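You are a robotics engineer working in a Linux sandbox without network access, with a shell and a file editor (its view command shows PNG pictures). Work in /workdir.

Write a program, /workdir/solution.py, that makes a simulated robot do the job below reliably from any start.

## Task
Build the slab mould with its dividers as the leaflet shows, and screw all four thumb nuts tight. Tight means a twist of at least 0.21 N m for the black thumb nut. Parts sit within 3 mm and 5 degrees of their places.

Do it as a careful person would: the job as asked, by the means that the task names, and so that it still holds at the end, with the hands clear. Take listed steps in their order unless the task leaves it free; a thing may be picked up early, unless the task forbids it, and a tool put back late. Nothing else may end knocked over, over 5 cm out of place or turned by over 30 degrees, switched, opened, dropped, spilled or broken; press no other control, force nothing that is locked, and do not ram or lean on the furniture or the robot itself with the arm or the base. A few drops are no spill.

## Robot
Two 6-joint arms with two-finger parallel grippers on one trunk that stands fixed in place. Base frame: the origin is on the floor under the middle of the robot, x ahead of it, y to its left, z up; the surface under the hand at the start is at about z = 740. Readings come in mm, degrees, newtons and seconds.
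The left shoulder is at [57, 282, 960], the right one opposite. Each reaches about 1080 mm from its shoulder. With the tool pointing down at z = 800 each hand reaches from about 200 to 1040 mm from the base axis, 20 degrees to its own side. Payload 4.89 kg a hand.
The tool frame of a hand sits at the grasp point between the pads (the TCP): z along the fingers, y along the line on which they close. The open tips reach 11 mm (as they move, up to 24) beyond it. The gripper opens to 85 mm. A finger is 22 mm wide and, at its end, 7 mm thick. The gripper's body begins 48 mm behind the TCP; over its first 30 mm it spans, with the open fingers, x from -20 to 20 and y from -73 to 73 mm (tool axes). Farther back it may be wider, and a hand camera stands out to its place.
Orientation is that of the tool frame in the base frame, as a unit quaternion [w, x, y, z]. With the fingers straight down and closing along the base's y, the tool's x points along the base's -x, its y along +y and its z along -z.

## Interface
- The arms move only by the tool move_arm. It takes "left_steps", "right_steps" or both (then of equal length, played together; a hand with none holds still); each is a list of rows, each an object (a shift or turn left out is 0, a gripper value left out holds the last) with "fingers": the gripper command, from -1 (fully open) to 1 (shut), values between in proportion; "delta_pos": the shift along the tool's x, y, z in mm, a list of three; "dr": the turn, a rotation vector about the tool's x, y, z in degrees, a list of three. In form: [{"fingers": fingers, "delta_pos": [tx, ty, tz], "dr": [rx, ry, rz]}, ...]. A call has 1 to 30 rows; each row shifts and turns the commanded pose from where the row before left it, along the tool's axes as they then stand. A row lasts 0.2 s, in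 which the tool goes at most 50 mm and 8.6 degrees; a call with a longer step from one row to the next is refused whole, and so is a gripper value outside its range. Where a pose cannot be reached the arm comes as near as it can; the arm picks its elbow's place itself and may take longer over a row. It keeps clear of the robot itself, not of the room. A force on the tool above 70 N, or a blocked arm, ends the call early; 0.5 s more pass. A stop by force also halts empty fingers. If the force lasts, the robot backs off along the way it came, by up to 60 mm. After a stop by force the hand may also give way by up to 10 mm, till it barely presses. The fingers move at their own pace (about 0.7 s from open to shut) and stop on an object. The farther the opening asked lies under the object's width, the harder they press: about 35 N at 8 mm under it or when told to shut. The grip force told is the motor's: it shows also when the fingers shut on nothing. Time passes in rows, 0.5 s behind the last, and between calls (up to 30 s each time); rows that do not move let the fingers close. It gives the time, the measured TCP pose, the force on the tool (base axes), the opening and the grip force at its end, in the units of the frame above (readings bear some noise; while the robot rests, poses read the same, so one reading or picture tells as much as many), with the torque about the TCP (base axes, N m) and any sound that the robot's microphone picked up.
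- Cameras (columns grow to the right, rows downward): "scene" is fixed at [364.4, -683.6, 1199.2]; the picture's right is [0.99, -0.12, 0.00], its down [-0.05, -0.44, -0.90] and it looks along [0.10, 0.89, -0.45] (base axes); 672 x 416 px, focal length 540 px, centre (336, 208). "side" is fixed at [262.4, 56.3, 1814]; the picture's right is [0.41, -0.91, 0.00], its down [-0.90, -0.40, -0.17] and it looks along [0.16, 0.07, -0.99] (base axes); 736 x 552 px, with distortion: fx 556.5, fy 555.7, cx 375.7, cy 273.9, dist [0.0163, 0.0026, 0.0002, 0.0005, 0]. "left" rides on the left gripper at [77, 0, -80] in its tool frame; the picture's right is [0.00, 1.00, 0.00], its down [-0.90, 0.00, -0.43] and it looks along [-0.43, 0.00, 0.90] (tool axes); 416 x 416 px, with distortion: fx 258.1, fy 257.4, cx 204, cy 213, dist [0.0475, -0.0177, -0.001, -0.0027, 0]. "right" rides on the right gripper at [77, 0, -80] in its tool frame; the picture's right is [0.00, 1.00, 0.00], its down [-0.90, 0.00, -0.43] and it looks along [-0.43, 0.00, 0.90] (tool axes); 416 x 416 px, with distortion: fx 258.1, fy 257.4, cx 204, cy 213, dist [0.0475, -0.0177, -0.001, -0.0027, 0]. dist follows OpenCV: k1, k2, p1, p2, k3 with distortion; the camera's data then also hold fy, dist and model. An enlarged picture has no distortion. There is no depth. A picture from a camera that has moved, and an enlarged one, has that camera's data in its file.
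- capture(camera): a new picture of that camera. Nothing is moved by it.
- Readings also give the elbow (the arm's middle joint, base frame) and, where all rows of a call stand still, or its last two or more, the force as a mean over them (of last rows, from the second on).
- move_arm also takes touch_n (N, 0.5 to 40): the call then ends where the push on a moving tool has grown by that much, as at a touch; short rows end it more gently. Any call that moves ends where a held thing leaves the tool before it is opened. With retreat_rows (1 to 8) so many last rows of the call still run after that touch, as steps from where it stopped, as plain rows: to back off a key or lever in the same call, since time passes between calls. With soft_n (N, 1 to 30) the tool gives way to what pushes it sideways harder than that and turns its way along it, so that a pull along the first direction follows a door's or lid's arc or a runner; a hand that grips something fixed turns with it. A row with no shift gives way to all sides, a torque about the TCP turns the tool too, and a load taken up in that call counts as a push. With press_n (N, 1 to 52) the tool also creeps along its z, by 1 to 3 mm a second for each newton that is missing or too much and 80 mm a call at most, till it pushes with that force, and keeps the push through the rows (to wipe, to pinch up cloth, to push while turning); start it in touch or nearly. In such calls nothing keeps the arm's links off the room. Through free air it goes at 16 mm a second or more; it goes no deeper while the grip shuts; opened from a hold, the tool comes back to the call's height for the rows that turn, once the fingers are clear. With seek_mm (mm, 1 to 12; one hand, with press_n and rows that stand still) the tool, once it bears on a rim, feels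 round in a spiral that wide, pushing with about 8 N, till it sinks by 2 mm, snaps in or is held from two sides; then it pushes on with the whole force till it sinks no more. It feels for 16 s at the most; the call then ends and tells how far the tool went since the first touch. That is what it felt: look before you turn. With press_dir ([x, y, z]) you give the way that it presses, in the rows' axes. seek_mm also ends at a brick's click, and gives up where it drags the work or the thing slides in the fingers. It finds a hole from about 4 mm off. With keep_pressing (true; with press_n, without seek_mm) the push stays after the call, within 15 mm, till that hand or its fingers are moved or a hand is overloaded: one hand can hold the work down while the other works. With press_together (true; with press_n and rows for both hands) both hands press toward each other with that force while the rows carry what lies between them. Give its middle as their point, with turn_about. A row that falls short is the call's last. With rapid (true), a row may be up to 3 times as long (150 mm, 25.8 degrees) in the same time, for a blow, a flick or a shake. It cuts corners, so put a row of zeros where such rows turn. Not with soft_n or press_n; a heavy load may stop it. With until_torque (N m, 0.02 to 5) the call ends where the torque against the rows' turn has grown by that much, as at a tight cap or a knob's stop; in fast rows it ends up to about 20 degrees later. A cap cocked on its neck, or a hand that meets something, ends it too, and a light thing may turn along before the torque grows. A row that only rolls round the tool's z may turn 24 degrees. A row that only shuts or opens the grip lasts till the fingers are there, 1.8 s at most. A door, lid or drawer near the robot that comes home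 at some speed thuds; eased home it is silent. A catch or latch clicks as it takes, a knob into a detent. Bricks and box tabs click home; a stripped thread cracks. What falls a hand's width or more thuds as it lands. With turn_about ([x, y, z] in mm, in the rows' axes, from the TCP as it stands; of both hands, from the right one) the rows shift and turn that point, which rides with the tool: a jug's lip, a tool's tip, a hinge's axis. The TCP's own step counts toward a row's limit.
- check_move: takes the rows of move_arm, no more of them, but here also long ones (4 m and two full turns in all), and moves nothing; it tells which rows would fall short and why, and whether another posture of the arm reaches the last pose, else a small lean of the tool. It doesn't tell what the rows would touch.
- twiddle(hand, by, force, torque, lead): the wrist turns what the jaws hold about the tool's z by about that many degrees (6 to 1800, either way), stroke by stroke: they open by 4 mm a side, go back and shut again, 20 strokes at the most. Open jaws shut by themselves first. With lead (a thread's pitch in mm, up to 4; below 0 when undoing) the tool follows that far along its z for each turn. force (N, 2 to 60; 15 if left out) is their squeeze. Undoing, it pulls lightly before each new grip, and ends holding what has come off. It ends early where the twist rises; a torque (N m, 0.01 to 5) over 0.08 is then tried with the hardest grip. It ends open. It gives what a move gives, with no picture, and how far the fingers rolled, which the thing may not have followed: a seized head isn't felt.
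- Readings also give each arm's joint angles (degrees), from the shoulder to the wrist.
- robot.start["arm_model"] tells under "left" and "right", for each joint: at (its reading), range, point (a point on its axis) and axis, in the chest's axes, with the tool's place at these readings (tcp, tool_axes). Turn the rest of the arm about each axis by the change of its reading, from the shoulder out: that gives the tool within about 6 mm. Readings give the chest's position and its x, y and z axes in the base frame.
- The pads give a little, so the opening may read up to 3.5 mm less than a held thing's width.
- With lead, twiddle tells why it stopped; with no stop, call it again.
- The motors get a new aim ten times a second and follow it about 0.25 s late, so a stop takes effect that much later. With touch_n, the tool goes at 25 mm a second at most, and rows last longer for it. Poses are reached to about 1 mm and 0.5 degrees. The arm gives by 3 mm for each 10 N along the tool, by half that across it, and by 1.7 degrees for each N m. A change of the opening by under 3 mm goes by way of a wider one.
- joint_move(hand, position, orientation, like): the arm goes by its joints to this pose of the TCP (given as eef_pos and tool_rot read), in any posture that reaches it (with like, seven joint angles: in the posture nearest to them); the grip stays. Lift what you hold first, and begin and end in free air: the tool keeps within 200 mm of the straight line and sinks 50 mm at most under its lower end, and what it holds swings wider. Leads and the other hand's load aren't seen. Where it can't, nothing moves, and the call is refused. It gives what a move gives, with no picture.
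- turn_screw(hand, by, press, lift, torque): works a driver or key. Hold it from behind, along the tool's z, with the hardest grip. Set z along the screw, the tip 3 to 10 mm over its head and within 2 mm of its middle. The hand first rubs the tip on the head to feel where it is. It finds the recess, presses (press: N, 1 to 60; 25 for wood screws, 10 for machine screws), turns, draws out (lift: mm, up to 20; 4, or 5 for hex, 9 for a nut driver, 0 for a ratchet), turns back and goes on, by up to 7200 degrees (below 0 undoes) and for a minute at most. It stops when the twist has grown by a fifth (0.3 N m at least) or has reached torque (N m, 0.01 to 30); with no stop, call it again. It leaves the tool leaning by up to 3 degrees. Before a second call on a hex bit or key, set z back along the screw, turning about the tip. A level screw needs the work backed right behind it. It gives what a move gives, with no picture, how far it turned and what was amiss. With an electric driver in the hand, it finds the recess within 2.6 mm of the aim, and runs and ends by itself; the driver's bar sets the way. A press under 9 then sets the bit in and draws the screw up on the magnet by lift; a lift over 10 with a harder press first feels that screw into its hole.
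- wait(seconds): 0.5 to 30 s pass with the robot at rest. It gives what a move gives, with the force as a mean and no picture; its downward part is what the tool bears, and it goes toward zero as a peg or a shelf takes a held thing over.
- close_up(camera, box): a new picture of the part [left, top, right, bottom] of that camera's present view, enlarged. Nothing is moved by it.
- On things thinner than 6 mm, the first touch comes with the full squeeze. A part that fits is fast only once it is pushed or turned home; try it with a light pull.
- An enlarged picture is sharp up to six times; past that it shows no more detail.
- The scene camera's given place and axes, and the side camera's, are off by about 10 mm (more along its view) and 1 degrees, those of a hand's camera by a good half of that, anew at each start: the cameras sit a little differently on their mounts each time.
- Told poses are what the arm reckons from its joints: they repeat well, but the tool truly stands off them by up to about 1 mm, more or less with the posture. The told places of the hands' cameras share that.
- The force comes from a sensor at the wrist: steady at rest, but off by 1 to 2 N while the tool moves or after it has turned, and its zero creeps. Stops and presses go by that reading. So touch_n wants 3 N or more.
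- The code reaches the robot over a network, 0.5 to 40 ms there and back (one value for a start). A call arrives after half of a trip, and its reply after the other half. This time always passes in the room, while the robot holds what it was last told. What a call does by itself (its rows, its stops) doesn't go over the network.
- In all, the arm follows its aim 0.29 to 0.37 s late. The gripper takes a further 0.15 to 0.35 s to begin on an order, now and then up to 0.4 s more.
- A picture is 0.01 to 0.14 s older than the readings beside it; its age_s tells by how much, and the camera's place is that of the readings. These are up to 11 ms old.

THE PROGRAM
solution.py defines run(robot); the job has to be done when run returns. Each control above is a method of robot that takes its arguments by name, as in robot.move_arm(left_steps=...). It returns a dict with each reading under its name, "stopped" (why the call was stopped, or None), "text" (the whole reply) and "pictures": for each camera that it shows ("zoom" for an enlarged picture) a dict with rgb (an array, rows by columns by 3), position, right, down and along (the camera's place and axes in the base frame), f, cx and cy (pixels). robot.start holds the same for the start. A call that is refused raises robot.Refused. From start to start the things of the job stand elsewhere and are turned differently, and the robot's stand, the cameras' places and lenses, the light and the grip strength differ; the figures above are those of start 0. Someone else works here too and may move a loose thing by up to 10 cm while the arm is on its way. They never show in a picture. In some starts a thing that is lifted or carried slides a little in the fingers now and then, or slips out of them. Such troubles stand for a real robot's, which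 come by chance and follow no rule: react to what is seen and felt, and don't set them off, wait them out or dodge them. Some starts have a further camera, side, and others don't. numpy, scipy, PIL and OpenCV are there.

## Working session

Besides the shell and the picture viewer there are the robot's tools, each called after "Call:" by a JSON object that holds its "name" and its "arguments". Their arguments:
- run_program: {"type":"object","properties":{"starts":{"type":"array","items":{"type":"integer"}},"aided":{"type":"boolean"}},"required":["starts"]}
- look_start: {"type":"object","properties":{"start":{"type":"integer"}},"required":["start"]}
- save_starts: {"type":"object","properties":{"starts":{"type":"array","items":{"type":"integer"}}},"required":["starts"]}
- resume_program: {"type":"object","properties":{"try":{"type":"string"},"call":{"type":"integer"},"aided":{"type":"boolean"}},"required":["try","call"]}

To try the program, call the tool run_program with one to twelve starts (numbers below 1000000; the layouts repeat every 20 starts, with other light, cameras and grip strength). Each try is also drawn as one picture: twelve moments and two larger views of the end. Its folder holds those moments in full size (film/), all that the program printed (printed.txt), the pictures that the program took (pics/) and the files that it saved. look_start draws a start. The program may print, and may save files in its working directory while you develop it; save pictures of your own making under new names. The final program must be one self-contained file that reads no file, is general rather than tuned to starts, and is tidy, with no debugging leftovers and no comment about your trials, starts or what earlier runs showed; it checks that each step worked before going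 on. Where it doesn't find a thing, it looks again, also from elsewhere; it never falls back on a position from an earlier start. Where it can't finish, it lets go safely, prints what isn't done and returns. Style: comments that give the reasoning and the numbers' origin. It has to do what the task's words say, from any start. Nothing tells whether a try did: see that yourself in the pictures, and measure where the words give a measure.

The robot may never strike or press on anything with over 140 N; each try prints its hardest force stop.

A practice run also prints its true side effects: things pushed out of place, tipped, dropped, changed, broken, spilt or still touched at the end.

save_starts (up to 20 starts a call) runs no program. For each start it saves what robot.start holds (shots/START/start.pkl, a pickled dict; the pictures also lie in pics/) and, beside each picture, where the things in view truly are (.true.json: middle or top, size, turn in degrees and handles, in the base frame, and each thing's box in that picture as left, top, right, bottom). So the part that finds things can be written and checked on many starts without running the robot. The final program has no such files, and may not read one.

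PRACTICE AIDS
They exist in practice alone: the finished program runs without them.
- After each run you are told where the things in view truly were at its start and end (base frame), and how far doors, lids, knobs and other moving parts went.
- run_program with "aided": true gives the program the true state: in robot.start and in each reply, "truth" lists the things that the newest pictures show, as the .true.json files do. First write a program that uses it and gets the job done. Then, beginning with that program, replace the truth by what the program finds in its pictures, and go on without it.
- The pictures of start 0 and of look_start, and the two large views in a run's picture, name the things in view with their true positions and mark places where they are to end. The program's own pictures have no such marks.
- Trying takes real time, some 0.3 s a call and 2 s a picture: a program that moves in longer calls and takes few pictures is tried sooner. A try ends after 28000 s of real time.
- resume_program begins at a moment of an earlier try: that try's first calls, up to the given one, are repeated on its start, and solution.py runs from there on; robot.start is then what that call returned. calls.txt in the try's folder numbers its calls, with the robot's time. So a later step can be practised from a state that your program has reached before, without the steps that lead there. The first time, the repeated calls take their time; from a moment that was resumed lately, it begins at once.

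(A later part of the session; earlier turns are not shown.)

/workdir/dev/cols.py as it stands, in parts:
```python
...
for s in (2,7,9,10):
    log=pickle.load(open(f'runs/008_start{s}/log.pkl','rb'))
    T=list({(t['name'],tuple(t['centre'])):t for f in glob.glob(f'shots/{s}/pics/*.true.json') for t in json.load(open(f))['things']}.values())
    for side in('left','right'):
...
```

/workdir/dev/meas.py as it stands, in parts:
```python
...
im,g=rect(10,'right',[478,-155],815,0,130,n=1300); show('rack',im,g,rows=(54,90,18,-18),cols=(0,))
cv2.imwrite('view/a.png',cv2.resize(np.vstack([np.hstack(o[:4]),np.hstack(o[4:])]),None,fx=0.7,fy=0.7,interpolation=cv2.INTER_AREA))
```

```bash
cd /workdir; mkdir -p src; cat > src/a_geometry.py <<'E'
"""Builds the slab mould as its leaflet shows and screws the four thumb nuts tight.

Order of the leaflet: long walls over the studs (grooves inward), short walls into those
grooves (their own grooves inward), long dividers (slots up), short dividers (slots down),
battens over the studs, thumb nuts.

The fits have about a millimetre of play, so all is measured with the hand cameras. Each is
first calibrated on the base's purple liner. A part is then measured in the fingers and its
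seat on the mould with the same camera, so that the errors that remain mostly cancel.

Lengths are in mm, angles in degrees. A pose is a 4 x 4 matrix. A part's frame has its origin
in the middle of its top face, x along it and z up; grooves open toward +y.
"""
import itertools
import math

import cv2
import numpy as np
from scipy.optimize import least_squares
from scipy.spatial.transform import Rotation


class Trouble(Exception):
    """A step did not work; the caller may try it another way."""


# ---------------------------------------------------------------------------- geometry

def pose(x=0.0, y=0.0, z=0.0, yaw=0.0, pitch=0.0, roll=0.0):
    frame = np.eye(4)
    frame[:3, :3] = Rotation.from_euler("ZYX", [yaw, pitch, roll], degrees=True).as_matrix()
    frame[:3, 3] = x, y, z
    return frame


def angles(frame):
    """Yaw, pitch and roll, as pose() takes them."""
    return Rotation.from_matrix(frame[:3, :3]).as_euler("ZYX", degrees=True)


def yaw_of(frame):
    return math.degrees(math.atan2(frame[1, 0], frame[0, 0]))


def wrap(angle, period=360.0):
    return (angle + period / 2) % period - period / 2


def inv(frame):
    return np.linalg.inv(frame)


def apply(frame, points):
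    return np.asarray(points, float) @ frame[:3, :3].T + frame[:3, 3]


def nudge(step):
    """The pose for a shift (mm) and a rotation vector (degrees), given as six numbers."""
    frame = np.eye(4)
    frame[:3, :3] = Rotation.from_rotvec(step[3:], degrees=True).as_matrix()
    frame[:3, 3] = step[:3]
    return frame


def at_height(frame, z):
    frame = frame.copy()
    frame[2, 3] = z
    return frame


def raised(frame, by):
    return at_height(frame, frame[2, 3] + by)


def apart(a, b):
    """The level distance between two poses."""
    return float(np.linalg.norm(a[:2, 3] - b[:2, 3]))


E
cat > src/b_kit.py <<'E'
# ---------------------------------------------------------------------------- the kit
# Sizes are as measured in close-ups of the parts. The mould's frame has its origin in the
# middle of the liner's surface, x along the long walls and z up.

LINER_OVER_TABLE = 17.0
STUD_X, STUD_Y, STUD_TOP = 132.0, 89.0, 67.0
WALL_TOP = 44.0             # 45 mm walls on the base's wood, just under the liner's surface
SHORT_WALL_X = 115.5        # middle of the long walls' 16.2 mm grooves
LONG_DIVIDER_Y = 27.0       # middle of the short walls' 5.2 mm grooves
SHORT_DIVIDER_X = (-66.0, -22.0, 22.0, 66.0)    # the long dividers' 5.2 mm slots
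DIVIDER_TOP = 62.0
CHAMFER = 1.2               # on the dividers' corners and slot mouths


def edge(start, end, z=0.0):
    """Rows of (x, y, z, outward normal x, y) along an edge that has the part on its left.

    Short edges get as many as 8 points, since they alone fix a part's place along its length.
    """
    start, end = np.array(start, float), np.array(end, float)
    length = np.linalg.norm(end - start)
    way = (end - start) / length
    margin = min(1.5, 0.3 * length)     # corners are rounded
    steps = np.linspace(margin, length - margin, max(8, int(length / 1.5)))
    return np.array([[*(start + s * way), z, way[1], -way[0]] for s in steps])


def circle(x, radius, hole=False, count=36):
    turn = np.linspace(0, 2 * math.pi, count, endpoint=False)
    rim = np.c_[np.cos(turn), np.sin(turn)]
    return np.c_[rim * radius + [x, 0], np.zeros(count), -rim if hole else rim]


def bar(length, width, notches=(), notch_width=0.0, notch_depth=0.0):
    """The outline of a rectangle with notches in its +y side."""
    x, y = length / 2, width / 2
    corners = [(-x, y), (-x, -y), (x, -y), (x, y)]
    for middle in sorted(notches, reverse=True):
        right, left = middle + notch_width / 2, middle - notch_width / 2
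        corners += [(right, y), (right, y - notch_depth), (left, y - notch_depth), (left, y)]
    return np.vstack([edge(a, b) for a, b in zip(corners, corners[1:] + corners[:1])])


def divider_top(length, slots=()):
    """The outline of a 4 mm sheet's top edge; its ends show at the foot of their chamfers."""
    cuts = [-length / 2] + [s + side * 2.6 for s in slots for side in (-1, 1)] + [length / 2]
    edges = []
    for a, b in zip(cuts[::2], cuts[1::2]):
        edges += [edge((a, -2), (b, -2)), edge((b, -2), (b, 2), -CHAMFER),
                  edge((b, 2), (a, 2)), edge((a, 2), (a, -2), -CHAMFER)]
    return np.vstack(edges)


class Kind:
    """A kind of part.

    rest: the height of its top over the table where it waits. grip_depth: how far the
    fingertips go down its sides. grip_shift: how far from its middle it is gripped, so that
    the hand's camera, which sees up to about 85 mm from the fingers, has a groove, hole or
    end of it in view.
    """

    def __init__(self, name, size, outline, rest, grip_depth, grip_shift=0.0, grooves=()):
        self.name, self.outline, self.rest, self.grooves = name, outline, rest, grooves
        self.length, self.width, self.height = size
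        self.grip_depth, self.grip_shift = grip_depth, grip_shift


LONG_WALL = Kind("long wall", (292, 20, 45),
                 np.vstack([bar(292, 20, (-SHORT_WALL_X, SHORT_WALL_X), 16.2, 5),
                            circle(-STUD_X, 4.8, True), circle(STUD_X, 4.8, True)]),
                 rest=45, grip_depth=32, grip_shift=30,
                 grooves=((-SHORT_WALL_X, 7.5), (SHORT_WALL_X, 7.5)))
SHORT_WALL = Kind("short wall", (167, 15, 45),
                  bar(167, 15, (-LONG_DIVIDER_Y, LONG_DIVIDER_Y), 5.2, 4),
                  rest=45, grip_depth=32, grip_shift=2,
                  grooves=((-LONG_DIVIDER_Y, 5.5), (LONG_DIVIDER_Y, 5.5)))
LONG_DIVIDER = Kind("long divider", (223, 4, 62), divider_top(223, SHORT_DIVIDER_X),
                    rest=74, grip_depth=28)
SHORT_DIVIDER = Kind("short divider", (157, 4, 62), divider_top(157), rest=74, grip_depth=28)
BATTEN = Kind("batten", (204, 28, 14),
              np.vstack([bar(204, 28), circle(-STUD_Y, 4.9, True), circle(STUD_Y, 4.9, True)]),
              rest=14, grip_depth=11, grip_shift=8)
NUT = Kind("thumb nut", (29, 29, 18), np.vstack([circle(0, 13.5, count=60), circle(0, 4.3, True)]),
           rest=18, grip_depth=12)
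LINER_OUTLINE = bar(214, 156)
STUD_TIP_OUTLINE = circle(0, 3.0)      # the bright flat top of an 8 mm stud


E
cat > src/c_vision.py <<'E'
# ---------------------------------------------------------------------------- pictures

TABLE_COLOUR = np.array([80.0, 98.0, 114.0])    # the table's blue at an average exposure


class View:
    """An undistorted picture, with the camera's told pose and the error of its mount."""

    def __init__(self, picture, mount):
        self.rgb = picture["rgb"].astype(np.float32)
        axes = np.stack([picture["right"], picture["down"], picture["along"]], axis=1)
        self.told = np.eye(4)
        self.told[:3, :3] = Rotation.from_matrix(axes).as_matrix()
        self.told[:3, 3] = picture["position"]
        self.mount = mount
        self.focal = picture["f"]
        # The told centre counts from the picture's corner, arrays from the first pixel's middle.
        self.centre = np.array([picture["cx"], picture["cy"]]) - 0.5

    @property
    def camera(self):
        return self.told @ self.mount

    def slopes(self, points):
        """The points' directions from the camera, as right and down over along."""
        local = apply(inv(self.camera), points)
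        return local[..., :2] / np.maximum(local[..., 2:], 1e-3)

    def colours(self, points):
        """The colours seen at a two-dimensional array of points; NaN outside the picture."""
        pixels = (self.slopes(points) * self.focal + self.centre).astype(np.float32)
        return cv2.remap(self.rgb, pixels[..., 0], pixels[..., 1], cv2.INTER_LINEAR,
                         borderMode=cv2.BORDER_CONSTANT, borderValue=(np.nan,) * 3)

    def gains(self):
        """Factors that undo this picture's exposure and colour cast, going by the table."""
        red, green, blue = self.rgb.reshape(-1, 3).T
        table = (blue > 1.15 * red) & (blue > 1.05 * green) & (green > 1.05 * red) & (green > 35)
        if table.mean() < 0.03:
            return np.ones(3)
        return TABLE_COLOUR / np.median(self.rgb.reshape(-1, 3)[table], axis=0)


def ramp(value, low, high):
    return np.clip((value - low) / (high - low), 0, 1)


def likeness(rgb, what):
    """How much each colour is that of a kind's top face, of the liner or of the table.

    Hue picks the material. Brightness then sets a top face apart from the sides under it,
    which get about two thirds of its light.
    """
    red, green, blue = np.moveaxis(np.nan_to_num(rgb) + 1.0, -1, 0)
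    wood = ramp(red / blue, 1.2, 1.4)
    if what == "table":
        return ramp(blue / red, 1.15, 1.3) * ramp(blue / green, 1.0, 1.08) * ramp(green / red, 1.0, 1.1)
    if what == "liner":
        return ramp(red / green, 1.02, 1.1) * ramp(blue / green, 1.08, 1.18) * ramp(green, 50, 80)
    if what is LONG_WALL:
        return wood * ramp(green / red, 0.73, 0.79) * red / 210
    if what is SHORT_WALL:
        return wood * ramp(green / red, 0.82, 0.77) * red / 210
    if what is BATTEN:
        return ramp(red / blue, 1.1, 1.3) * ramp(green / red, 0.86, 0.8) * ramp(red, 215, 180) * ramp(red, 60, 110)
    if what is SHORT_DIVIDER:
        return ramp(green / red, 1.2, 1.4) * ramp(green / blue, 0.92, 0.98) * green / 200
    low, high = np.minimum(np.minimum(red, green), blue), np.maximum(np.maximum(red, green), blue)
    if what is LONG_DIVIDER:
        return ramp(low / high, 0.75, 0.85) * low / 220
    return np.maximum(ramp(low / high, 0.76, 0.86) * ramp(high, 150, 120), ramp(high, 40, 28)) * (high > 1)


class Plan:
    """A map of one level plane, stitched from views; each spot from the view most overhead."""

    def __init__(self, views, z, low, high, cell):
        self.z, self.low, self.cell = z, np.array(low, float), cell
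        x, y = np.meshgrid(np.arange(low[0], high[0], cell), np.arange(low[1], high[1], cell))
        self.points = np.stack([x, y, np.full_like(x, z)], axis=-1)
        self.rgb = np.full(self.points.shape, np.nan, np.float32)
        nearest = np.full(x.shape, np.inf)
        for view in views:
            rgb = view.colours(self.points) * view.gains()
            right, down = np.moveaxis(view.slopes(self.points), -1, 0)
            # The open fingers fill the picture's lower corners, the palm its lower edge.
            clear = ((down < 0.08) | (np.abs(right) < 0.26)) & (down < 0.68)
            offset = np.linalg.norm(self.points[..., :2] - view.camera[:2, 3], axis=-1)
            better = clear & np.isfinite(rgb[..., 0]) & (offset < nearest)
            self.rgb[better], nearest[better] = rgb[better], offset[better]

    def likeness(self, what):
        return likeness(self.rgb, what).astype(np.float32)

    def table_top(self):
        """A mask of the table with all that stands on it: the hull of its blue."""
        blue = cv2.morphologyEx((self.likeness("table") > 0.5).astype(np.uint8), cv2.MORPH_OPEN,
                                np.ones((5, 5), np.uint8))
        mask = np.zeros_like(blue)
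        if blue.any():
            cv2.fillConvexPoly(mask, cv2.convexHull(cv2.findNonZero(blue)), 1)
        return mask > 0

    def liner(self):
        """The liner's pose, from the rectangle round its purple; None if none has its size."""
        purple = (self.likeness("liner") > 0.5).astype(np.uint8)
        # Dividers and their shadows cut the liner into fields, up to 30 mm apart as seen.
        for bridge in (4, 30):
            size = int(bridge / self.cell) | 1
            joined = cv2.morphologyEx(purple, cv2.MORPH_CLOSE, np.ones((size, size), np.uint8))
            for contour in cv2.findContours(joined, cv2.RETR_EXTERNAL, cv2.CHAIN_APPROX_SIMPLE)[0]:
                middle, sides, turn = cv2.minAreaRect(contour)
                if abs(max(sides) * self.cell - 214) < 18 and abs(min(sides) * self.cell - 156) < 15:
                    turn += 0 if sides[0] > sides[1] else 90
                    return pose(*(self.low + np.array(middle) * self.cell), self.z, turn % 180)
        return None

    def find(self, kind, allowed):
        """(score, pose) of the things of a kind that stand within a mask, the best first."""
        strength = self.likeness(kind) * allowed
        score, turn = self._discs(strength) if kind is NUT else self._bars(strength, kind)
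        found = []
        while score.max() > 0.25 and len(found) < 6:
            best = np.unravel_index(score.argmax(), score.shape)
            place = pose(*self.points[best], turn[best])
            found.append((float(score[best]), place))
            local = np.abs(apply(inv(place), self.points))
            score[(local[..., 0] < kind.length * 0.8) & (local[..., 1] < kind.width / 2 + 18)] = 0
        return found

    def _discs(self, strength):
        """Per spot: a nut-sized disc's likeness less that of the ring round it."""
        half = int(26 / self.cell)
        radius = np.hypot(*np.mgrid[-half:half + 1, -half:half + 1]) * self.cell
        disc, ring = radius < 13, (radius > 19) & (radius < 26)
        kernel = (disc / disc.sum() - 1.5 * ring / ring.sum()).astype(np.float32)
        return cv2.filter2D(strength, -1, kernel), np.zeros_like(strength)

    def _bars(self, strength, kind):
        """Per spot: the score and turn of the bar that fits best.

        A bar has its colour in all four quarters of its length, and less of it beyond both
        sides and both ends.
        """
        score, turns = np.zeros_like(strength), np.zeros_like(strength)
        rows, columns = np.nonzero(strength > 0.3)
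        if len(rows) < 20:
            return score, turns
        middle, radius = cv2.minEnclosingCircle(np.c_[columns, rows].astype(np.float32))
        size = int(2 * radius + 40 / self.cell)
        length, width, band = kind.length / self.cell, kind.width / self.cell, 4 / self.cell

        def mean(image, long, wide, *offsets):
            blurred = cv2.blur(image, (int(long) | 1, int(wide) | 1))
            return [np.roll(blurred, (round(dy), round(dx)), (0, 1)) for dx, dy in offsets]

        for turn in np.arange(0, 180, 1.0 if kind.width < 10 else 2.0):
            warp = cv2.getRotationMatrix2D(middle, turn, 1.0)
            warp[:, 2] += size / 2 - np.array(middle)
            image = cv2.warpAffine(strength, warp, (size, size))
            quarters = mean(image, 0.23 * length, 0.7 * width,
                            *[(share * length, 0) for share in (-0.36, -0.12, 0.12, 0.36)])
            inside = np.minimum.reduce(quarters)
            sides = mean(image, 0.9 * length, band, (0, width / 2 + band), (0, -width / 2 - band))
            ends = mean(image, band, 0.7 * width, (length / 2 + 1.5 * band, 0), (-length / 2 - 1.5 * band, 0))
            around = sides + ends
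            fit = (inside - sum(around) / 4) * (np.maximum.reduce(around) < 0.9 * inside)
            fit = cv2.warpAffine(fit, warp, strength.shape[::-1], flags=cv2.INTER_LINEAR | cv2.WARP_INVERSE_MAP)
            turns[fit > score] = turn
            score = np.maximum(score, fit)
        return score, turns


E
cat > dev/t_survey.py <<'E'
import pickle,sys,json,glob,time
exec(''.join(open('/workdir/src/'+f).read() for f in('a_geometry.py','b_kit.py','c_vision.py')))
NAMES={'long mould wall':LONG_WALL,'short mould wall':SHORT_WALL,'long divider':LONG_DIVIDER,'short divider':SHORT_DIVIDER,'dark batten':BATTEN,'black thumb nut':NUT}
ims=[]
for s in (2,7,9,10):
    log=pickle.load(open(f'runs/008_start{s}/log.pkl','rb'))
    T=list({(t['name'],tuple(t['centre'])):t for f in glob.glob(f'shots/{s}/pics/*.true.json') for t in json.load(open(f))['things']}.values())
    views=[View(z,np.eye(4)) for _,z,_ in log]
    P=Plan(views,757,(180,-620),(920,820),2.0); B=P.liner(); print(s,'liner',B[:3,3],yaw_of(B))
    for kind in NAMES.values():
        t0=time.time(); P=Plan(views,740+kind.rest,(180,-620),(920,820),2.0)
        loc=np.abs(apply(inv(B),P.points)); ok=P.table_top()&((loc[...,0]>152)|(loc[...,1]>110))
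        F=P.find(kind,ok)
        tr=np.array([t['centre'][:2] for t in T if NAMES.get(t['name']) is kind])
        print('  ',kind.name,[(round(sc,2),int(np.linalg.norm(tr-p[:2,3],axis=1).min())) for sc,p in F],round(time.time()-t0,1))
        if kind is LONG_WALL: ims.append(np.nan_to_num(P.rgb).clip(0,255).astype('u1').transpose(1,0,2)[::-1,::-1,::-1])
cv2.imwrite('view/a.png',np.vstack([np.hstack(ims[:2]),np.hstack(ims[2:])]))
E
python3 dev/t_survey.py
```

```text
2 liner [632.84967041  86.02307129 757.        ] 81.25383758544922
   long wall [(0.88, 2), (0.81, 6), (0.25, 312)] 2.7
   short wall [(0.87, 2), (0.83, 3), (0.35, 172), (0.3, 197)] 2.1
   long divider [(0.65, 9), (0.43, 13), (0.29, 274)] 5.4
   short divider [(0.86, 8), (0.81, 8), (0.78, 6), (0.69, 7)] 2.2
   batten [(0.9, 2), (0.89, 1), (0.36, 219)] 2.3
   thumb nut [(1.0, 8), (1.0, 74), (0.99, 8), (0.85, 1), (0.42, 312), (0.35, 332)] 1.1
7 liner [474.60876465 128.72399902 757.        ] 96.58194494247437
   long wall [(0.81, 9), (0.78, 7), (0.3, 420)] 3.4
   short wall [(1.03, 8), (0.88, 5), (0.5, 126), (0.34, 57), (0.34, 592), (0.32, 554)] 2.1
   long divider [(0.75, 7), (0.69, 5), (0.65, 338), (0.55, 291), (0.46, 370), (0.39, 404)] 5.2
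   short divider [(0.79, 2), (0.78, 3), (0.73, 2), (0.67, 6)] 2.0
   batten [(0.92, 5), (0.83, 7), (0.35, 147), (0.32, 203), (0.3, 507), (0.27, 478)] 2.1
   thumb nut [(1.0, 7), (1.0, 62), (1.0, 5), (1.0, 5), (0.64, 479), (0.37, 274)] 0.7
9 liner [559.55236816 -21.00665283 757.        ] 90.85509735345842
   long wall [(0.83, 3), (0.83, 3)] 2.7
   short wall [(0.93, 3), (0.72, 1), (0.33, 167)] 2.4
   long divider [(0.76, 4), (0.7, 6), (0.65, 320), (0.32, 539), (0.29, 355)] 4.6
   short divider [(0.93, 2), (0.84, 0), (0.76, 2), (0.64, 2)] 2.4
   batten [(0.91, 1), (0.85, 1), (0.42, 178), (0.36, 400)] 2.9
   thumb nut [(1.0, 175), (0.98, 2), (0.98, 1), (0.96, 2), (0.56, 508), (0.33, 112)] 1.3
10 liner [597.09481812 186.89385986 757.        ] 94.89909267425537
   long wall [(1.0, 9), (0.92, 7), (0.29, 405)] 2.7
   short wall [(0.93, 5), (0.74, 9), (0.36, 244), (0.36, 261), (0.26, 100)] 2.6
   long divider [(0.93, 6), (0.81, 5), (0.6, 522), (0.41, 282), (0.34, 322)] 5.6
   short divider [(0.92, 8), (0.87, 7), (0.86, 7), (0.8, 8), (0.25, 18)] 2.5
   batten [(0.92, 9), (0.92, 10), (0.51, 414), (0.4, 316), (0.31, 431), (0.28, 399)] 2.5
   thumb nut [(1.0, 75), (0.89, 10), (0.75, 7), (0.66, 14), (0.35, 360), (0.3, 192)] 1.0
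```

View /workdir/view/a.png

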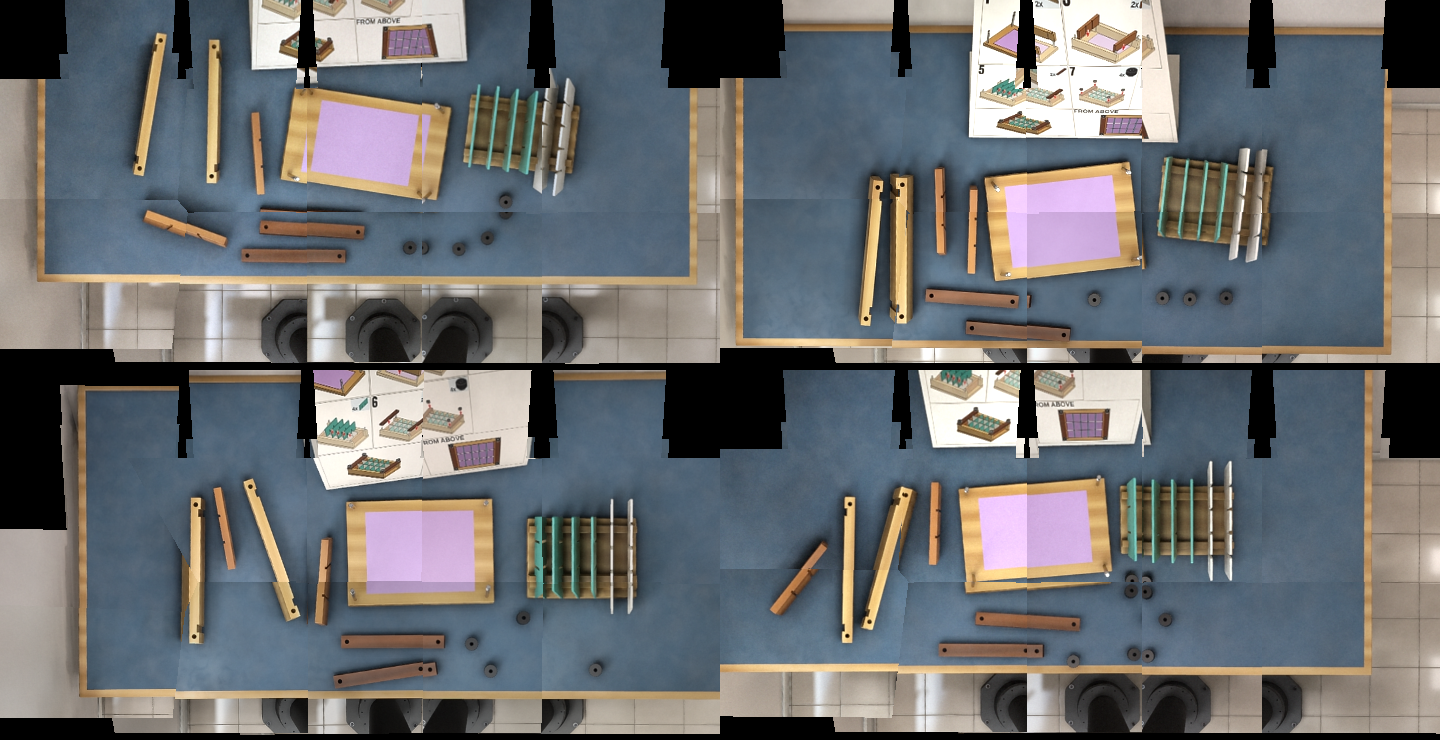

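```bash
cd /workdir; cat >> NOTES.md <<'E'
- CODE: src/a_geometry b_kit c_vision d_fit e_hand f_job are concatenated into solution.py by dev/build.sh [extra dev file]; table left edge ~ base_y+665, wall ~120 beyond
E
python3 - <<'E'
s=open('/workdir/src/c_vision.py').read()
s=s.replace('''    def __init__(self, picture, mount):
        self.rgb = picture["rgb"].astype(np.float32)
''','''    def __init__(self, picture, mount, gains):
        self.rgb = (picture["rgb"] * gains).astype(np.float32)
''')
a=s.index('    def gains(self):'); b=s.index('def ramp(')
s=s[:a].rstrip()+'''


def white_balance(rgb, otherwise):
    """Factors that undo a picture's exposure and colour cast, going by the table's blue."""
    pixels = rgb.reshape(-1, 3).astype(float)
    red, green, blue = pixels.T
    table = (blue > 1.15 * red) & (blue > 1.05 * green) & (green > 1.05 * red) & (green > 35)
    return TABLE_COLOUR / np.median(pixels[table], axis=0) if table.mean() > 0.1 else otherwise


'''+s[b:]
s=s.replace('view.colours(self.points) * view.gains()','view.colours(self.points)')
s=s.replace('''    if what is LONG_DIVIDER:
''','''    if what is LONG_DIVIDER or what == "white":
''')
a=s.index('    def table_top(self):'); b=s.index('    def liner(self):')
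s=s[:a]+'''    def hull(self, what, solid, margin):
        """A mask of the hull of all patches of a colour at least `solid` wide, with a margin."""
        def disc(width):
            return cv2.getStructuringElement(cv2.MORPH_ELLIPSE, (int(width / self.cell) | 1,) * 2)

        patches = cv2.morphologyEx((self.likeness(what) > 0.6).astype(np.uint8), cv2.MORPH_OPEN, disc(solid))
        if what == "white" and patches.any():       # of white, the leaflet alone
            _, labels, stats, _ = cv2.connectedComponentsWithStats(cv2.dilate(patches, disc(30)))
            patches *= labels == 1 + stats[1:, cv2.CC_STAT_AREA].argmax()
        mask = np.zeros_like(patches)
        if patches.any():
            cv2.fillConvexPoly(mask, cv2.convexHull(cv2.findNonZero(patches)), 1)
        return cv2.dilate(mask, disc(2 * margin)) > 0

'''+s[b:]
open('/workdir/src/c_vision.py','w').write(s)
E
cat > src/d_fit.py <<'E'
# ---------------------------------------------------------------------------- fitting outlines

# Which of a pose's six numbers (shift x, y, z; turn about x, y, z) a fit may change.
SHIFT, LEVEL, LEVEL_AND_HEIGHT, IN_FINGERS = (0, 1), (0, 1, 5), (0, 1, 2, 5), (0, 1, 2, 4, 5)


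class Edges:
    """What one view shows across an outline, `reach` to either side of each of its points.

    strength tells, per point and offset, how sharply the colour leaves that of the top face.
    """

    def __init__(self, view, frame, outline, what, reach):
        points = apply(frame, outline[:, :3])
        camera = view.camera[:3, 3]
        self.pixel = float(np.median(np.linalg.norm(points - camera, axis=1))) / view.focal
        step = max(self.pixel / 2, reach / 80)
        blur = max(1.2 * self.pixel, step)
        count = int((reach + 3 * blur) / step) + 1
        self.offsets = np.arange(-count, count + 1) * step
        normals = outline[:, 3:] @ frame[:3, :2].T
        lines = points[:, None] + self.offsets[:, None] * normals[:, None]
        sideways = np.cross(normals, frame[:3, 2])[:, None]
        rgb = np.mean([view.colours(lines + s * sideways) for s in (-0.3, 0, 0.3)], axis=0)
        seen = np.isfinite(rgb).all(axis=(1, 2))
        self.outline, rgb = outline[seen], rgb[seen]
        self.rays = (points[seen] - camera) @ frame[:3, :3]
        self.strength = np.zeros(rgb.shape[:2], np.float32)
        if seen.any():
            like = likeness(rgb, what)
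            top = np.median(rgb[like >= 0.9 * np.percentile(like, 95)], axis=0)
            # The difference saturates, so that the top's own edge beats stronger ones beyond it.
            away = 130 * np.tanh(np.linalg.norm(rgb - top, axis=-1) / 130)
            away = cv2.GaussianBlur(away, (6 * int(blur / step) + 3, 1), blur / step)
            self.strength = np.gradient(away, axis=1) * (2.5 * blur / step)    # a step's height
            self.strength[:, np.abs(self.offsets) > reach] = 0

    def levers(self):
        """How far each edge point seems to move along its normal, per mm and degree of the part."""
        normals = self.outline[:, 3:]
        parallax = -np.sum(normals * self.rays[:, :2], axis=1) / self.rays[:, 2]
        shift = np.c_[normals, parallax]
        return np.c_[shift, np.radians(np.cross(self.outline[:, :3], shift))]

    def peaks(self):
        """Each point's strongest edge: its offset, and whether it stands out from the grain."""
        rows = np.arange(len(self.strength))
        best = 1 + self.strength[:, 1:-1].argmax(axis=1)
        before, peak, after = (self.strength[rows, best + k] for k in (-1, 0, 1))
        between = 0.5 * (after - before) / np.maximum(2 * peak - before - after, 1e-6)
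        return self.offsets[best] + between * (self.offsets[1] - self.offsets[0]), peak > 12


def vote(edges, search, turns):
    """The level shift and turn, within `search` mm, that lays the outline on the most edges."""
    cell = search / 12
    span = max(np.abs(e.outline[:, :2]).max() for e in edges)
    grid = np.arange(-12, 13) * cell
    steps = np.array(list(itertools.product(grid, grid, np.degrees(grid[::2] / span) if turns else [0.0])))
    votes = np.zeros(len(steps))
    for e in edges:
        step = e.offsets[1] - e.offsets[0]
        strength = cv2.dilate(np.maximum(e.strength, 0), np.ones((1, int(cell / step) | 1), np.uint8))
        strength += cv2.blur(strength, (int(2 * cell / step) | 1, 1))
        index = np.rint((steps @ e.levers()[:, LEVEL].T - e.offsets[0]) / step).astype(int)
        votes += strength[np.arange(len(strength)), np.clip(index, 0, len(e.offsets) - 1)].sum(axis=1)
    x, y, turn = steps[votes.argmax()]
    return pose(x, y, yaw=turn)


class Fit:
    """The pose at which an outline lies on the edges that the views show.

    With `search`, the guess may be off by that many mm. matches holds, per view, the outline's
    rows that found their edge and that edge's offsets. along and across are the shares that
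    did so, of the points in view that fix the part's x and its y.
    """

    def __init__(self, views, frame, outline, what, free, search=0.0, reach=1.5):
        self.pose, self.matches, self.along, self.across = frame, [], 0.0, 0.0

        def measure(distance):
            found = [(view, Edges(view, self.pose, outline, what, distance)) for view in views]
            return [(view, e) for view, e in found if len(e.outline)]

        if search:
            edges = [e for _, e in measure(1.3 * search)]
            if not edges:
                return
            self.pose = self.pose @ vote(edges, search, 5 in free)
        for distance in (reach, reach, max(1.0, reach / 2), max(0.8, reach / 3)):
            found = measure(distance)
            if not found:
                return
            levers = np.vstack([e.levers()[:, free] for _, e in found])
            offsets, clear = map(np.concatenate, zip(*[e.peaks() for _, e in found]))
            pixel = np.concatenate([np.full(len(e.outline), e.pixel) for _, e in found])
            slack = 0.15 + 0.3 * pixel      # rounded edges, and the picture's resolution
            step = np.zeros(len(free))
            for spread in (6, 4, 2, 1, 1, 1):
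                weight = clear / slack ** 2 / (1 + ((offsets - levers @ step) / (spread * slack)) ** 2) ** 2
                normal = levers.T @ (levers * weight[:, None]) + 0.5 * np.eye(len(free))
                step = np.linalg.solve(normal, levers.T @ (weight * offsets))
            full = np.zeros(6)
            full[list(free)] = step
            before, self.pose = self.pose, self.pose @ nudge(full)
        good = clear & (np.abs(offsets - levers @ step) < 2.5 * slack)
        rows = np.vstack([e.outline for _, e in found])
        lengthwise = np.abs(rows[:, 3]) > 0.7
        self.along = good[lengthwise].sum() / max(lengthwise.sum(), 6)
        self.across = good[~lengthwise].sum() / max(np.sum(~lengthwise), 6)
        spots = apply(before, rows[:, :3] + offsets[:, None] * np.c_[rows[:, 3:], np.zeros(len(rows))])
        owner = np.concatenate([np.full(len(e.outline), k) for k, (_, e) in enumerate(found)])
        self.matches = [(view, rows[good & (owner == k)], spots[good & (owner == k)])
                        for k, (view, _) in enumerate(found)]

    def sure(self, share=0.5):
        return min(self.along, self.across) >= share

    def __str__(self):  #DEV
        return f"{show(self.pose)} along {self.along:.2f} across {self.across:.2f}"  #DEV


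def near(outline, point, radius):
    return outline[np.linalg.norm(outline[:, :2] - point[:2], axis=1) < radius]


def solve_mount(sightings, mount, liner):
    """The camera mount's error and the liner's pose that best explain all sightings of it.

    A sighting is (told camera pose, outline rows, their directions in the camera's frame).
    """
    def misses(values):
        result = []
        for told, rows, rays in sightings:
            camera = inv(liner @ pose(*values[6:])) @ told @ nudge(values[:6])
            rays = rays @ camera[:3, :3].T
            hits = camera[:3, 3] - rays * (camera[2, 3] / rays[:, 2:])
            result.append(np.sum((hits[:, :2] - rows[:, :2]) * rows[:, 3:], axis=1))
        # The mount is off by some 6 mm and 0.6 degrees; this holds it while views are few.
        return np.concatenate(result + [0.1 * values[:6] / [6, 6, 6, 0.6, 0.6, 0.6]])

    first = np.r_[mount[:3, 3], Rotation.from_matrix(mount[:3, :3]).as_rotvec(degrees=True), np.zeros(4)]
    solution = least_squares(misses, first, loss="soft_l1", f_scale=0.4)
    return nudge(solution.x[:6]), liner @ pose(*solution.x[6:]), float(np.median(np.abs(solution.fun)))


E
cat > src/e_hand.py <<'E'
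# ---------------------------------------------------------------------------- the hands
# A hand's frame is its tool frame turned so that z points up from the fingers: it equals the
# base's axes when the fingers point down and the camera is on the robot's side.

TOOL_AXES = np.diag([-1.0, 1.0, -1.0])
CAMERA_ON_HAND = np.array([[0, 0.9028, 0.4301, -77], [1, 0, 0, 0], [0, 0.4301, -0.9028, 80], [0, 0, 0, 1]])
CAMERA_LEAN = 25.5          # pitching the hand by this much makes its camera look straight down
PICTURE_SIZE = 416
FULL_GAP = 85.0
TIP_REACH = 24.0            # of the fingertips beyond the TCP, at openings under 40 mm
WRIST_HEIGHT = 242.0        # of the wrist over the TCP, from the arm's model
WRIST_OFFSET = 127.0        # of the wrist from the arm's plane, from the arm's model


class Hand:
    def __init__(self, robot, side):
        self.robot, self.side = robot, side
        self.outward = 1 if side == "left" else -1
        self.axis = np.array(robot.start["chest position"]) + robot.start["arm_model"][side]["point"][0]
        self.mount, self.gains, self.calibrated = np.eye(4), np.ones(3), False
        self._read(robot.start)
        self.aim = self.pose        # the commanded pose, which the rows of a call start from

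    def _read(self, reply):
        w, x, y, z = reply[self.side + "_tool_rot"]
        self.pose = np.eye(4)
        self.pose[:3, :3] = Rotation.from_quat([x, y, z, w]).as_matrix() @ TOOL_AXES
        self.pose[:3, 3] = reply[self.side + "_eef_pos"]
        self.gap = reply[self.side + "_finger_gap"]
        self.force = np.array(reply[self.side + "_force"])
        self.torque = np.array(reply[self.side + "_wrist_torque"])
        self.reply = reply

    def stretch(self, goal):
        """The level distance from the arm's axis to its wrist; its links allow up to 900 mm."""
        return float(np.linalg.norm(apply(goal, [0, 0, WRIST_HEIGHT])[:2] - self.axis[:2]))

    def can_roll_to(self, goal):
        """Whether the last joint, with its range of 170 degrees either way, allows this yaw."""
        dx, dy = goal[:2, 3] - self.axis[:2]
        heading = math.degrees(math.atan2(dy, dx))
        heading += self.outward * math.degrees(math.asin(min(1.0, WRIST_OFFSET / math.hypot(dx, dy))))
        return abs(yaw_of(goal)) < 125 and abs(yaw_of(goal) - heading) < 155

    def follow(self, path, still=2, gap=None, **options):
        """Moves through poses, a row each, and rests for `still` rows. False if it was stopped."""
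        rows = []
        for here, there in zip([self.aim] + path, path):
            step = inv(here) @ there
            turn = Rotation.from_matrix(step[:3, :3]).as_rotvec(degrees=True)
            rows.append({"delta_pos": (TOOL_AXES @ step[:3, 3]).tolist(), "dr": (TOOL_AXES @ turn).tolist()})
        rows += [{"delta_pos": [0, 0, 0]} for _ in range(still)]
        if gap is not None:
            rows[0]["fingers"] = 1 - 2 * gap / FULL_GAP
        for first in range(0, len(rows), 30):
            self._read(self.robot.move_arm(**{self.side + "_steps": rows[first:first + 30]}, **options))
            if self.reply["stopped"]:
                note("stopped:", self.reply["stopped"])  #DEV
                self.aim = self.pose
                return False
        self.aim = path[-1] if path else self.aim
        return True

    def line(self, start, goal, speed=45.0, eased=True):
        """Poses from start to goal, `speed` mm a row. Yaw goes through 0, never through 180."""
        first, last = np.r_[start[:3, 3], angles(start)], np.r_[goal[:3, 3], angles(goal)]
        rows = max(np.linalg.norm(last[:3] - first[:3]) / speed, np.abs(last[3:] - first[3:]).sum() / 8.0)
        steps = np.ones(max(1, math.ceil(rows)))
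        if eased and rows > 0.4:
            steps = np.r_[0.3, 0.6, steps[1:], 0.6, 0.3]
        return [pose(*(first + share * (last - first))) for share in np.cumsum(steps) / steps.sum()]

    def go(self, *goals, speed=45.0, gap=None):
        """Moves through free air, by straight lines; raises Trouble if it does not get there."""
        path = []
        for goal in goals:
            path += self.line(path[-1] if path else self.aim, goal, speed)
        if not self.follow(path, gap=gap):
            raise Trouble(f"the {self.side} arm was stopped on its way: {self.reply['stopped']}")
        # Poses are reached to 1 mm and half a degree; more shows that the aim was lost track of.
        for retry in (True, False):
            miss = inv(goals[-1]) @ self.pose
            if np.linalg.norm(miss[:3, 3]) < 1.8 and np.abs(angles(miss)).max() < 0.8:
                return
            note("missed by", show(miss))  #DEV
            self.aim = self.pose
            if retry and np.linalg.norm(miss[:3, 3]) < 12:
                self.follow(self.line(self.aim, goals[-1], speed))
            elif np.linalg.norm(miss[:3, 3]) > 4:
                raise Trouble(f"the {self.side} arm cannot reach {np.round(goals[-1][:3, 3])}")

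    def travel(self, goal, over, gap=None):
        """Goes to a pose by a way that keeps the TCP at least as high as `over` while it moves level."""
        goals = [goal]
        if apart(self.aim, goal) > 8 or abs(yaw_of(self.aim) - yaw_of(goal)) > 8:
            goals = [at_height(self.aim, over)] if self.aim[2, 3] < over - 1 else []
            goals += [at_height(goal, over), goal] if goal[2, 3] < over - 1 else [goal]
        self.go(*goals, gap=gap)

    def align(self, goal, points, tolerance):
        """Goes to a pose so that points that ride with the hand are within tolerance, level.

        The arm aims in steps of 1 mm and half a degree, on a grid that lies differently after
        each larger move. So the hand backs off and comes in again until the rest is small.
        """
        for attempt in range(9):
            miss = np.abs(apply(inv(goal) @ self.pose, points) - points)[:, :2].max()
            note("  align", attempt, f"{miss:.2f}", show(inv(goal) @ self.pose))  #DEV
            if miss < tolerance + 0.04 * attempt:
                return
            # Part of each miss is taken as an error in the reckoned aim, the rest as the grid's.
            error = inv(self.aim) @ self.pose
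            self.aim = self.aim @ pose(*(0.4 * np.r_[error[:3, 3], angles(error)]))
            self.follow([goal @ pose(1.5, 1.5, 4, yaw=2.0), goal])

    def feel_down(self, to_z, speed, touch=4.0):
        """Goes straight down, `speed` mm a row, till it touches. True if it did."""
        return not self.follow(self.line(self.aim, at_height(self.aim, to_z), speed, eased=False),
                               still=0, touch_n=touch)

    def open_to(self, gap):
        self._read(self.robot.move_arm(**{self.side + "_steps": [{"fingers": 1 - 2 * gap / FULL_GAP}]}))

    def _picture(self, box):
        return self.robot.close_up(camera=self.side, box=box)["pictures"]["zoom"]

    def look(self):
        """The whole picture. It is asked for as an enlargement, since these have no distortion."""
        picture = self._picture([0, 0, PICTURE_SIZE, PICTURE_SIZE])
        self.gains = white_balance(picture["rgb"], self.gains)
        return View(picture, self.mount, self.gains)

    def zoom(self, points, margin):
        """An enlarged picture of the points, with a margin in mm round them."""
        lens = self.robot.start["pictures"][self.side]
        local = apply(inv(self.pose @ CAMERA_ON_HAND @ self.mount), np.atleast_2d(points))
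        depth = np.maximum(local[:, 2:], 20.0)
        slopes = local[:, :2] / depth
        slopes *= 1 + lens["dist"][0] * np.sum(slopes ** 2, axis=1, keepdims=True)
        pixels, rim = slopes * lens["f"] + [lens["cx"], lens["cy"]], margin * lens["f"] / depth
        low = np.clip((pixels - rim).min(axis=0), 0, PICTURE_SIZE)
        high = np.clip((pixels + rim).max(axis=0), 0, PICTURE_SIZE)
        # Enlargements are sharp up to six times.
        size = math.ceil(min(max(np.max(high - low), PICTURE_SIZE / 6), PICTURE_SIZE))
        left, top = (int(c) for c in np.clip((low + high - size) / 2, 0, PICTURE_SIZE - size))
        return View(self._picture([left, top, left + size, top + size]), self.mount, self.gains)

    def over(self, point, height, yaw=0.0, pitch=0.0, ahead=0.0, aside=0.0):
        """The hand's pose with its camera `height` over a point, which lies `ahead` and `aside` of it."""
        goal = pose(*point, yaw) @ pose(-ahead, -aside, height, pitch=pitch)
        return goal @ pose(*-(CAMERA_ON_HAND @ self.mount)[:3, 3])


E
cat > src/f_job.py <<'E'
# ---------------------------------------------------------------------------- the job

def show(frame):  #DEV
    return "[%.2f %.2f %.2f | %.2f %.2f %.2f]" % (*frame[:3, 3], *angles(frame))  #DEV


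def note(*words):  #DEV
    print(*words, flush=True)  #DEV


MAP_LOW, MAP_HIGH = (170.0, -680.0), (930.0, 840.0)     # the table as far as the arms reach
REACH = 870.0               # Hand.stretch up to which the arm still has room to move


class Seat:
    """A place on the mould: the part's pose there, in the mould's frame, and what guides it in.

    A guide is (pose of a part that is there already, its kind, a point in that part's frame):
    the middle of a groove or slot. A stud is (pose of its tip, None, its middle).
    """

    def __init__(self, name, kind, place, guides, entry):
        self.name, self.kind, self.place, self.guides = name, kind, place, guides
        self.entry = entry      # the height at which the part's foot meets the guides

    def poses(self):
        """A part without grooves fits either way round."""
        return [self.place] if self.kind.grooves else [self.place, self.place @ pose(yaw=180)]


def leaflet():
    """The seats, in one list for each step of the leaflet."""
    def stud(x, y):
        return pose(x * STUD_X, y * STUD_Y, STUD_TOP), None, np.zeros(3)

    def guide(seat, point):
        local = apply(inv(seat.place), [*point, seat.place[2, 3]])
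        return seat.place, seat.kind, local

    long_walls = [Seat(f"{name} long wall", LONG_WALL, pose(0, y * STUD_Y, WALL_TOP, 90 + 90 * y),
                       [stud(-1, y), stud(1, y)], STUD_TOP) for y, name in ((-1, "far"), (1, "near"))]
    short_walls = [Seat(f"{name} short wall", SHORT_WALL, pose(x * SHORT_WALL_X, 0, WALL_TOP, 90 * x),
                        [guide(wall, (x * SHORT_WALL_X, y * (STUD_Y - 7.5))) for wall, y in zip(long_walls, (-1, 1))],
                        WALL_TOP) for x, name in ((-1, "right"), (1, "left"))]
    long_dividers = [Seat(f"{name} long divider", LONG_DIVIDER, pose(0, y * LONG_DIVIDER_Y, DIVIDER_TOP),
                          [guide(wall, (x * (SHORT_WALL_X - 5.5), y * LONG_DIVIDER_Y))
                           for wall, x in zip(short_walls, (-1, 1))],
                          WALL_TOP) for y, name in ((-1, "far"), (1, "near"))]
    short_dividers = [Seat(f"short divider {k + 1}", SHORT_DIVIDER, pose(x, 0, DIVIDER_TOP, 90),
                           [guide(divider, (x, divider.place[1, 3])) for divider in long_dividers],
                           DIVIDER_TOP) for k, x in enumerate(SHORT_DIVIDER_X)]
    batten_top = WALL_TOP + BATTEN.height
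    battens = [Seat(f"{name} batten", BATTEN, pose(x * STUD_X, 0, batten_top, 90),
                    [stud(x, -1), stud(x, 1)], STUD_TOP) for x, name in ((-1, "right"), (1, "left"))]
    nuts = [Seat(f"{depth} {side} thumb nut", NUT, pose(x * STUD_X, y * STUD_Y, batten_top + NUT.height, 90),
                 [stud(x, y)], STUD_TOP)
            for x, side in ((-1, "right"), (1, "left")) for y, depth in ((-1, "far"), (1, "near"))]
    return [long_walls, short_walls, long_dividers, short_dividers, battens, nuts]


class Held:
    """A part in a hand: its pose in the hand's frame, and how the camera saw it when gripped."""

    def __init__(self, hand, kind, place):
        self.hand, self.kind = hand, kind
        self.in_hand = inv(hand.pose) @ place
        # The camera sees the part from beside the fingers to some 85 mm behind them.
        x = apply(self.in_hand, kind.outline[:, :3])[:, 0]
        self.outline = kind.outline if kind is NUT else kind.outline[(x < -16) & (x > -100)]

    def pictures(self):
        points = apply(self.hand.pose @ self.in_hand, self.outline[:, :3])
        return [self.hand.zoom(points, 4)]

    def hand_pose(self, view):
        return view.told @ inv(CAMERA_ON_HAND)

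    def measure_gripped(self):
        """Measures the part as it stands gripped, when its height is still known."""
        views = self.pictures()
        hand = self.hand_pose(views[0])
        fit = Fit(views, self.hand.pose @ self.in_hand, self.outline, self.kind, SHIFT if self.kind is NUT else LEVEL, search=4)
        note("  gripped", fit, "in hand", show(inv(hand) @ fit.pose))  #DEV
        self.in_hand = inv(hand) @ fit.pose
        loose = Fit(views, fit.pose, self.outline, self.kind, self.free())
        note("  loose", show(inv(hand) @ loose.pose))  #DEV
        self.bias = inv(loose.pose) @ fit.pose
        return fit.sure()

    def free(self):
        return (0, 1, 2) if self.kind is NUT else IN_FINGERS

    def measure(self):
        views = self.pictures()
        hand = self.hand_pose(views[0])
        fit = Fit(views, hand @ self.in_hand, self.outline, self.kind, self.free(), search=3)
        seen = inv(hand) @ fit.pose @ self.bias
        note("  held change", show(inv(self.in_hand) @ seen), f"{fit.along:.2f} {fit.across:.2f} gap", self.hand.gap)  #DEV
        return seen


class Job:
    def __init__(self, robot):
        self.robot = robot
        self.left, self.right = Hand(robot, "left"), Hand(robot, "right")
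        self.active = None
        self.mould = None
        self.overview = []
        self.guesses = {}
        self.steps = leaflet()
        self.done = []

    @property
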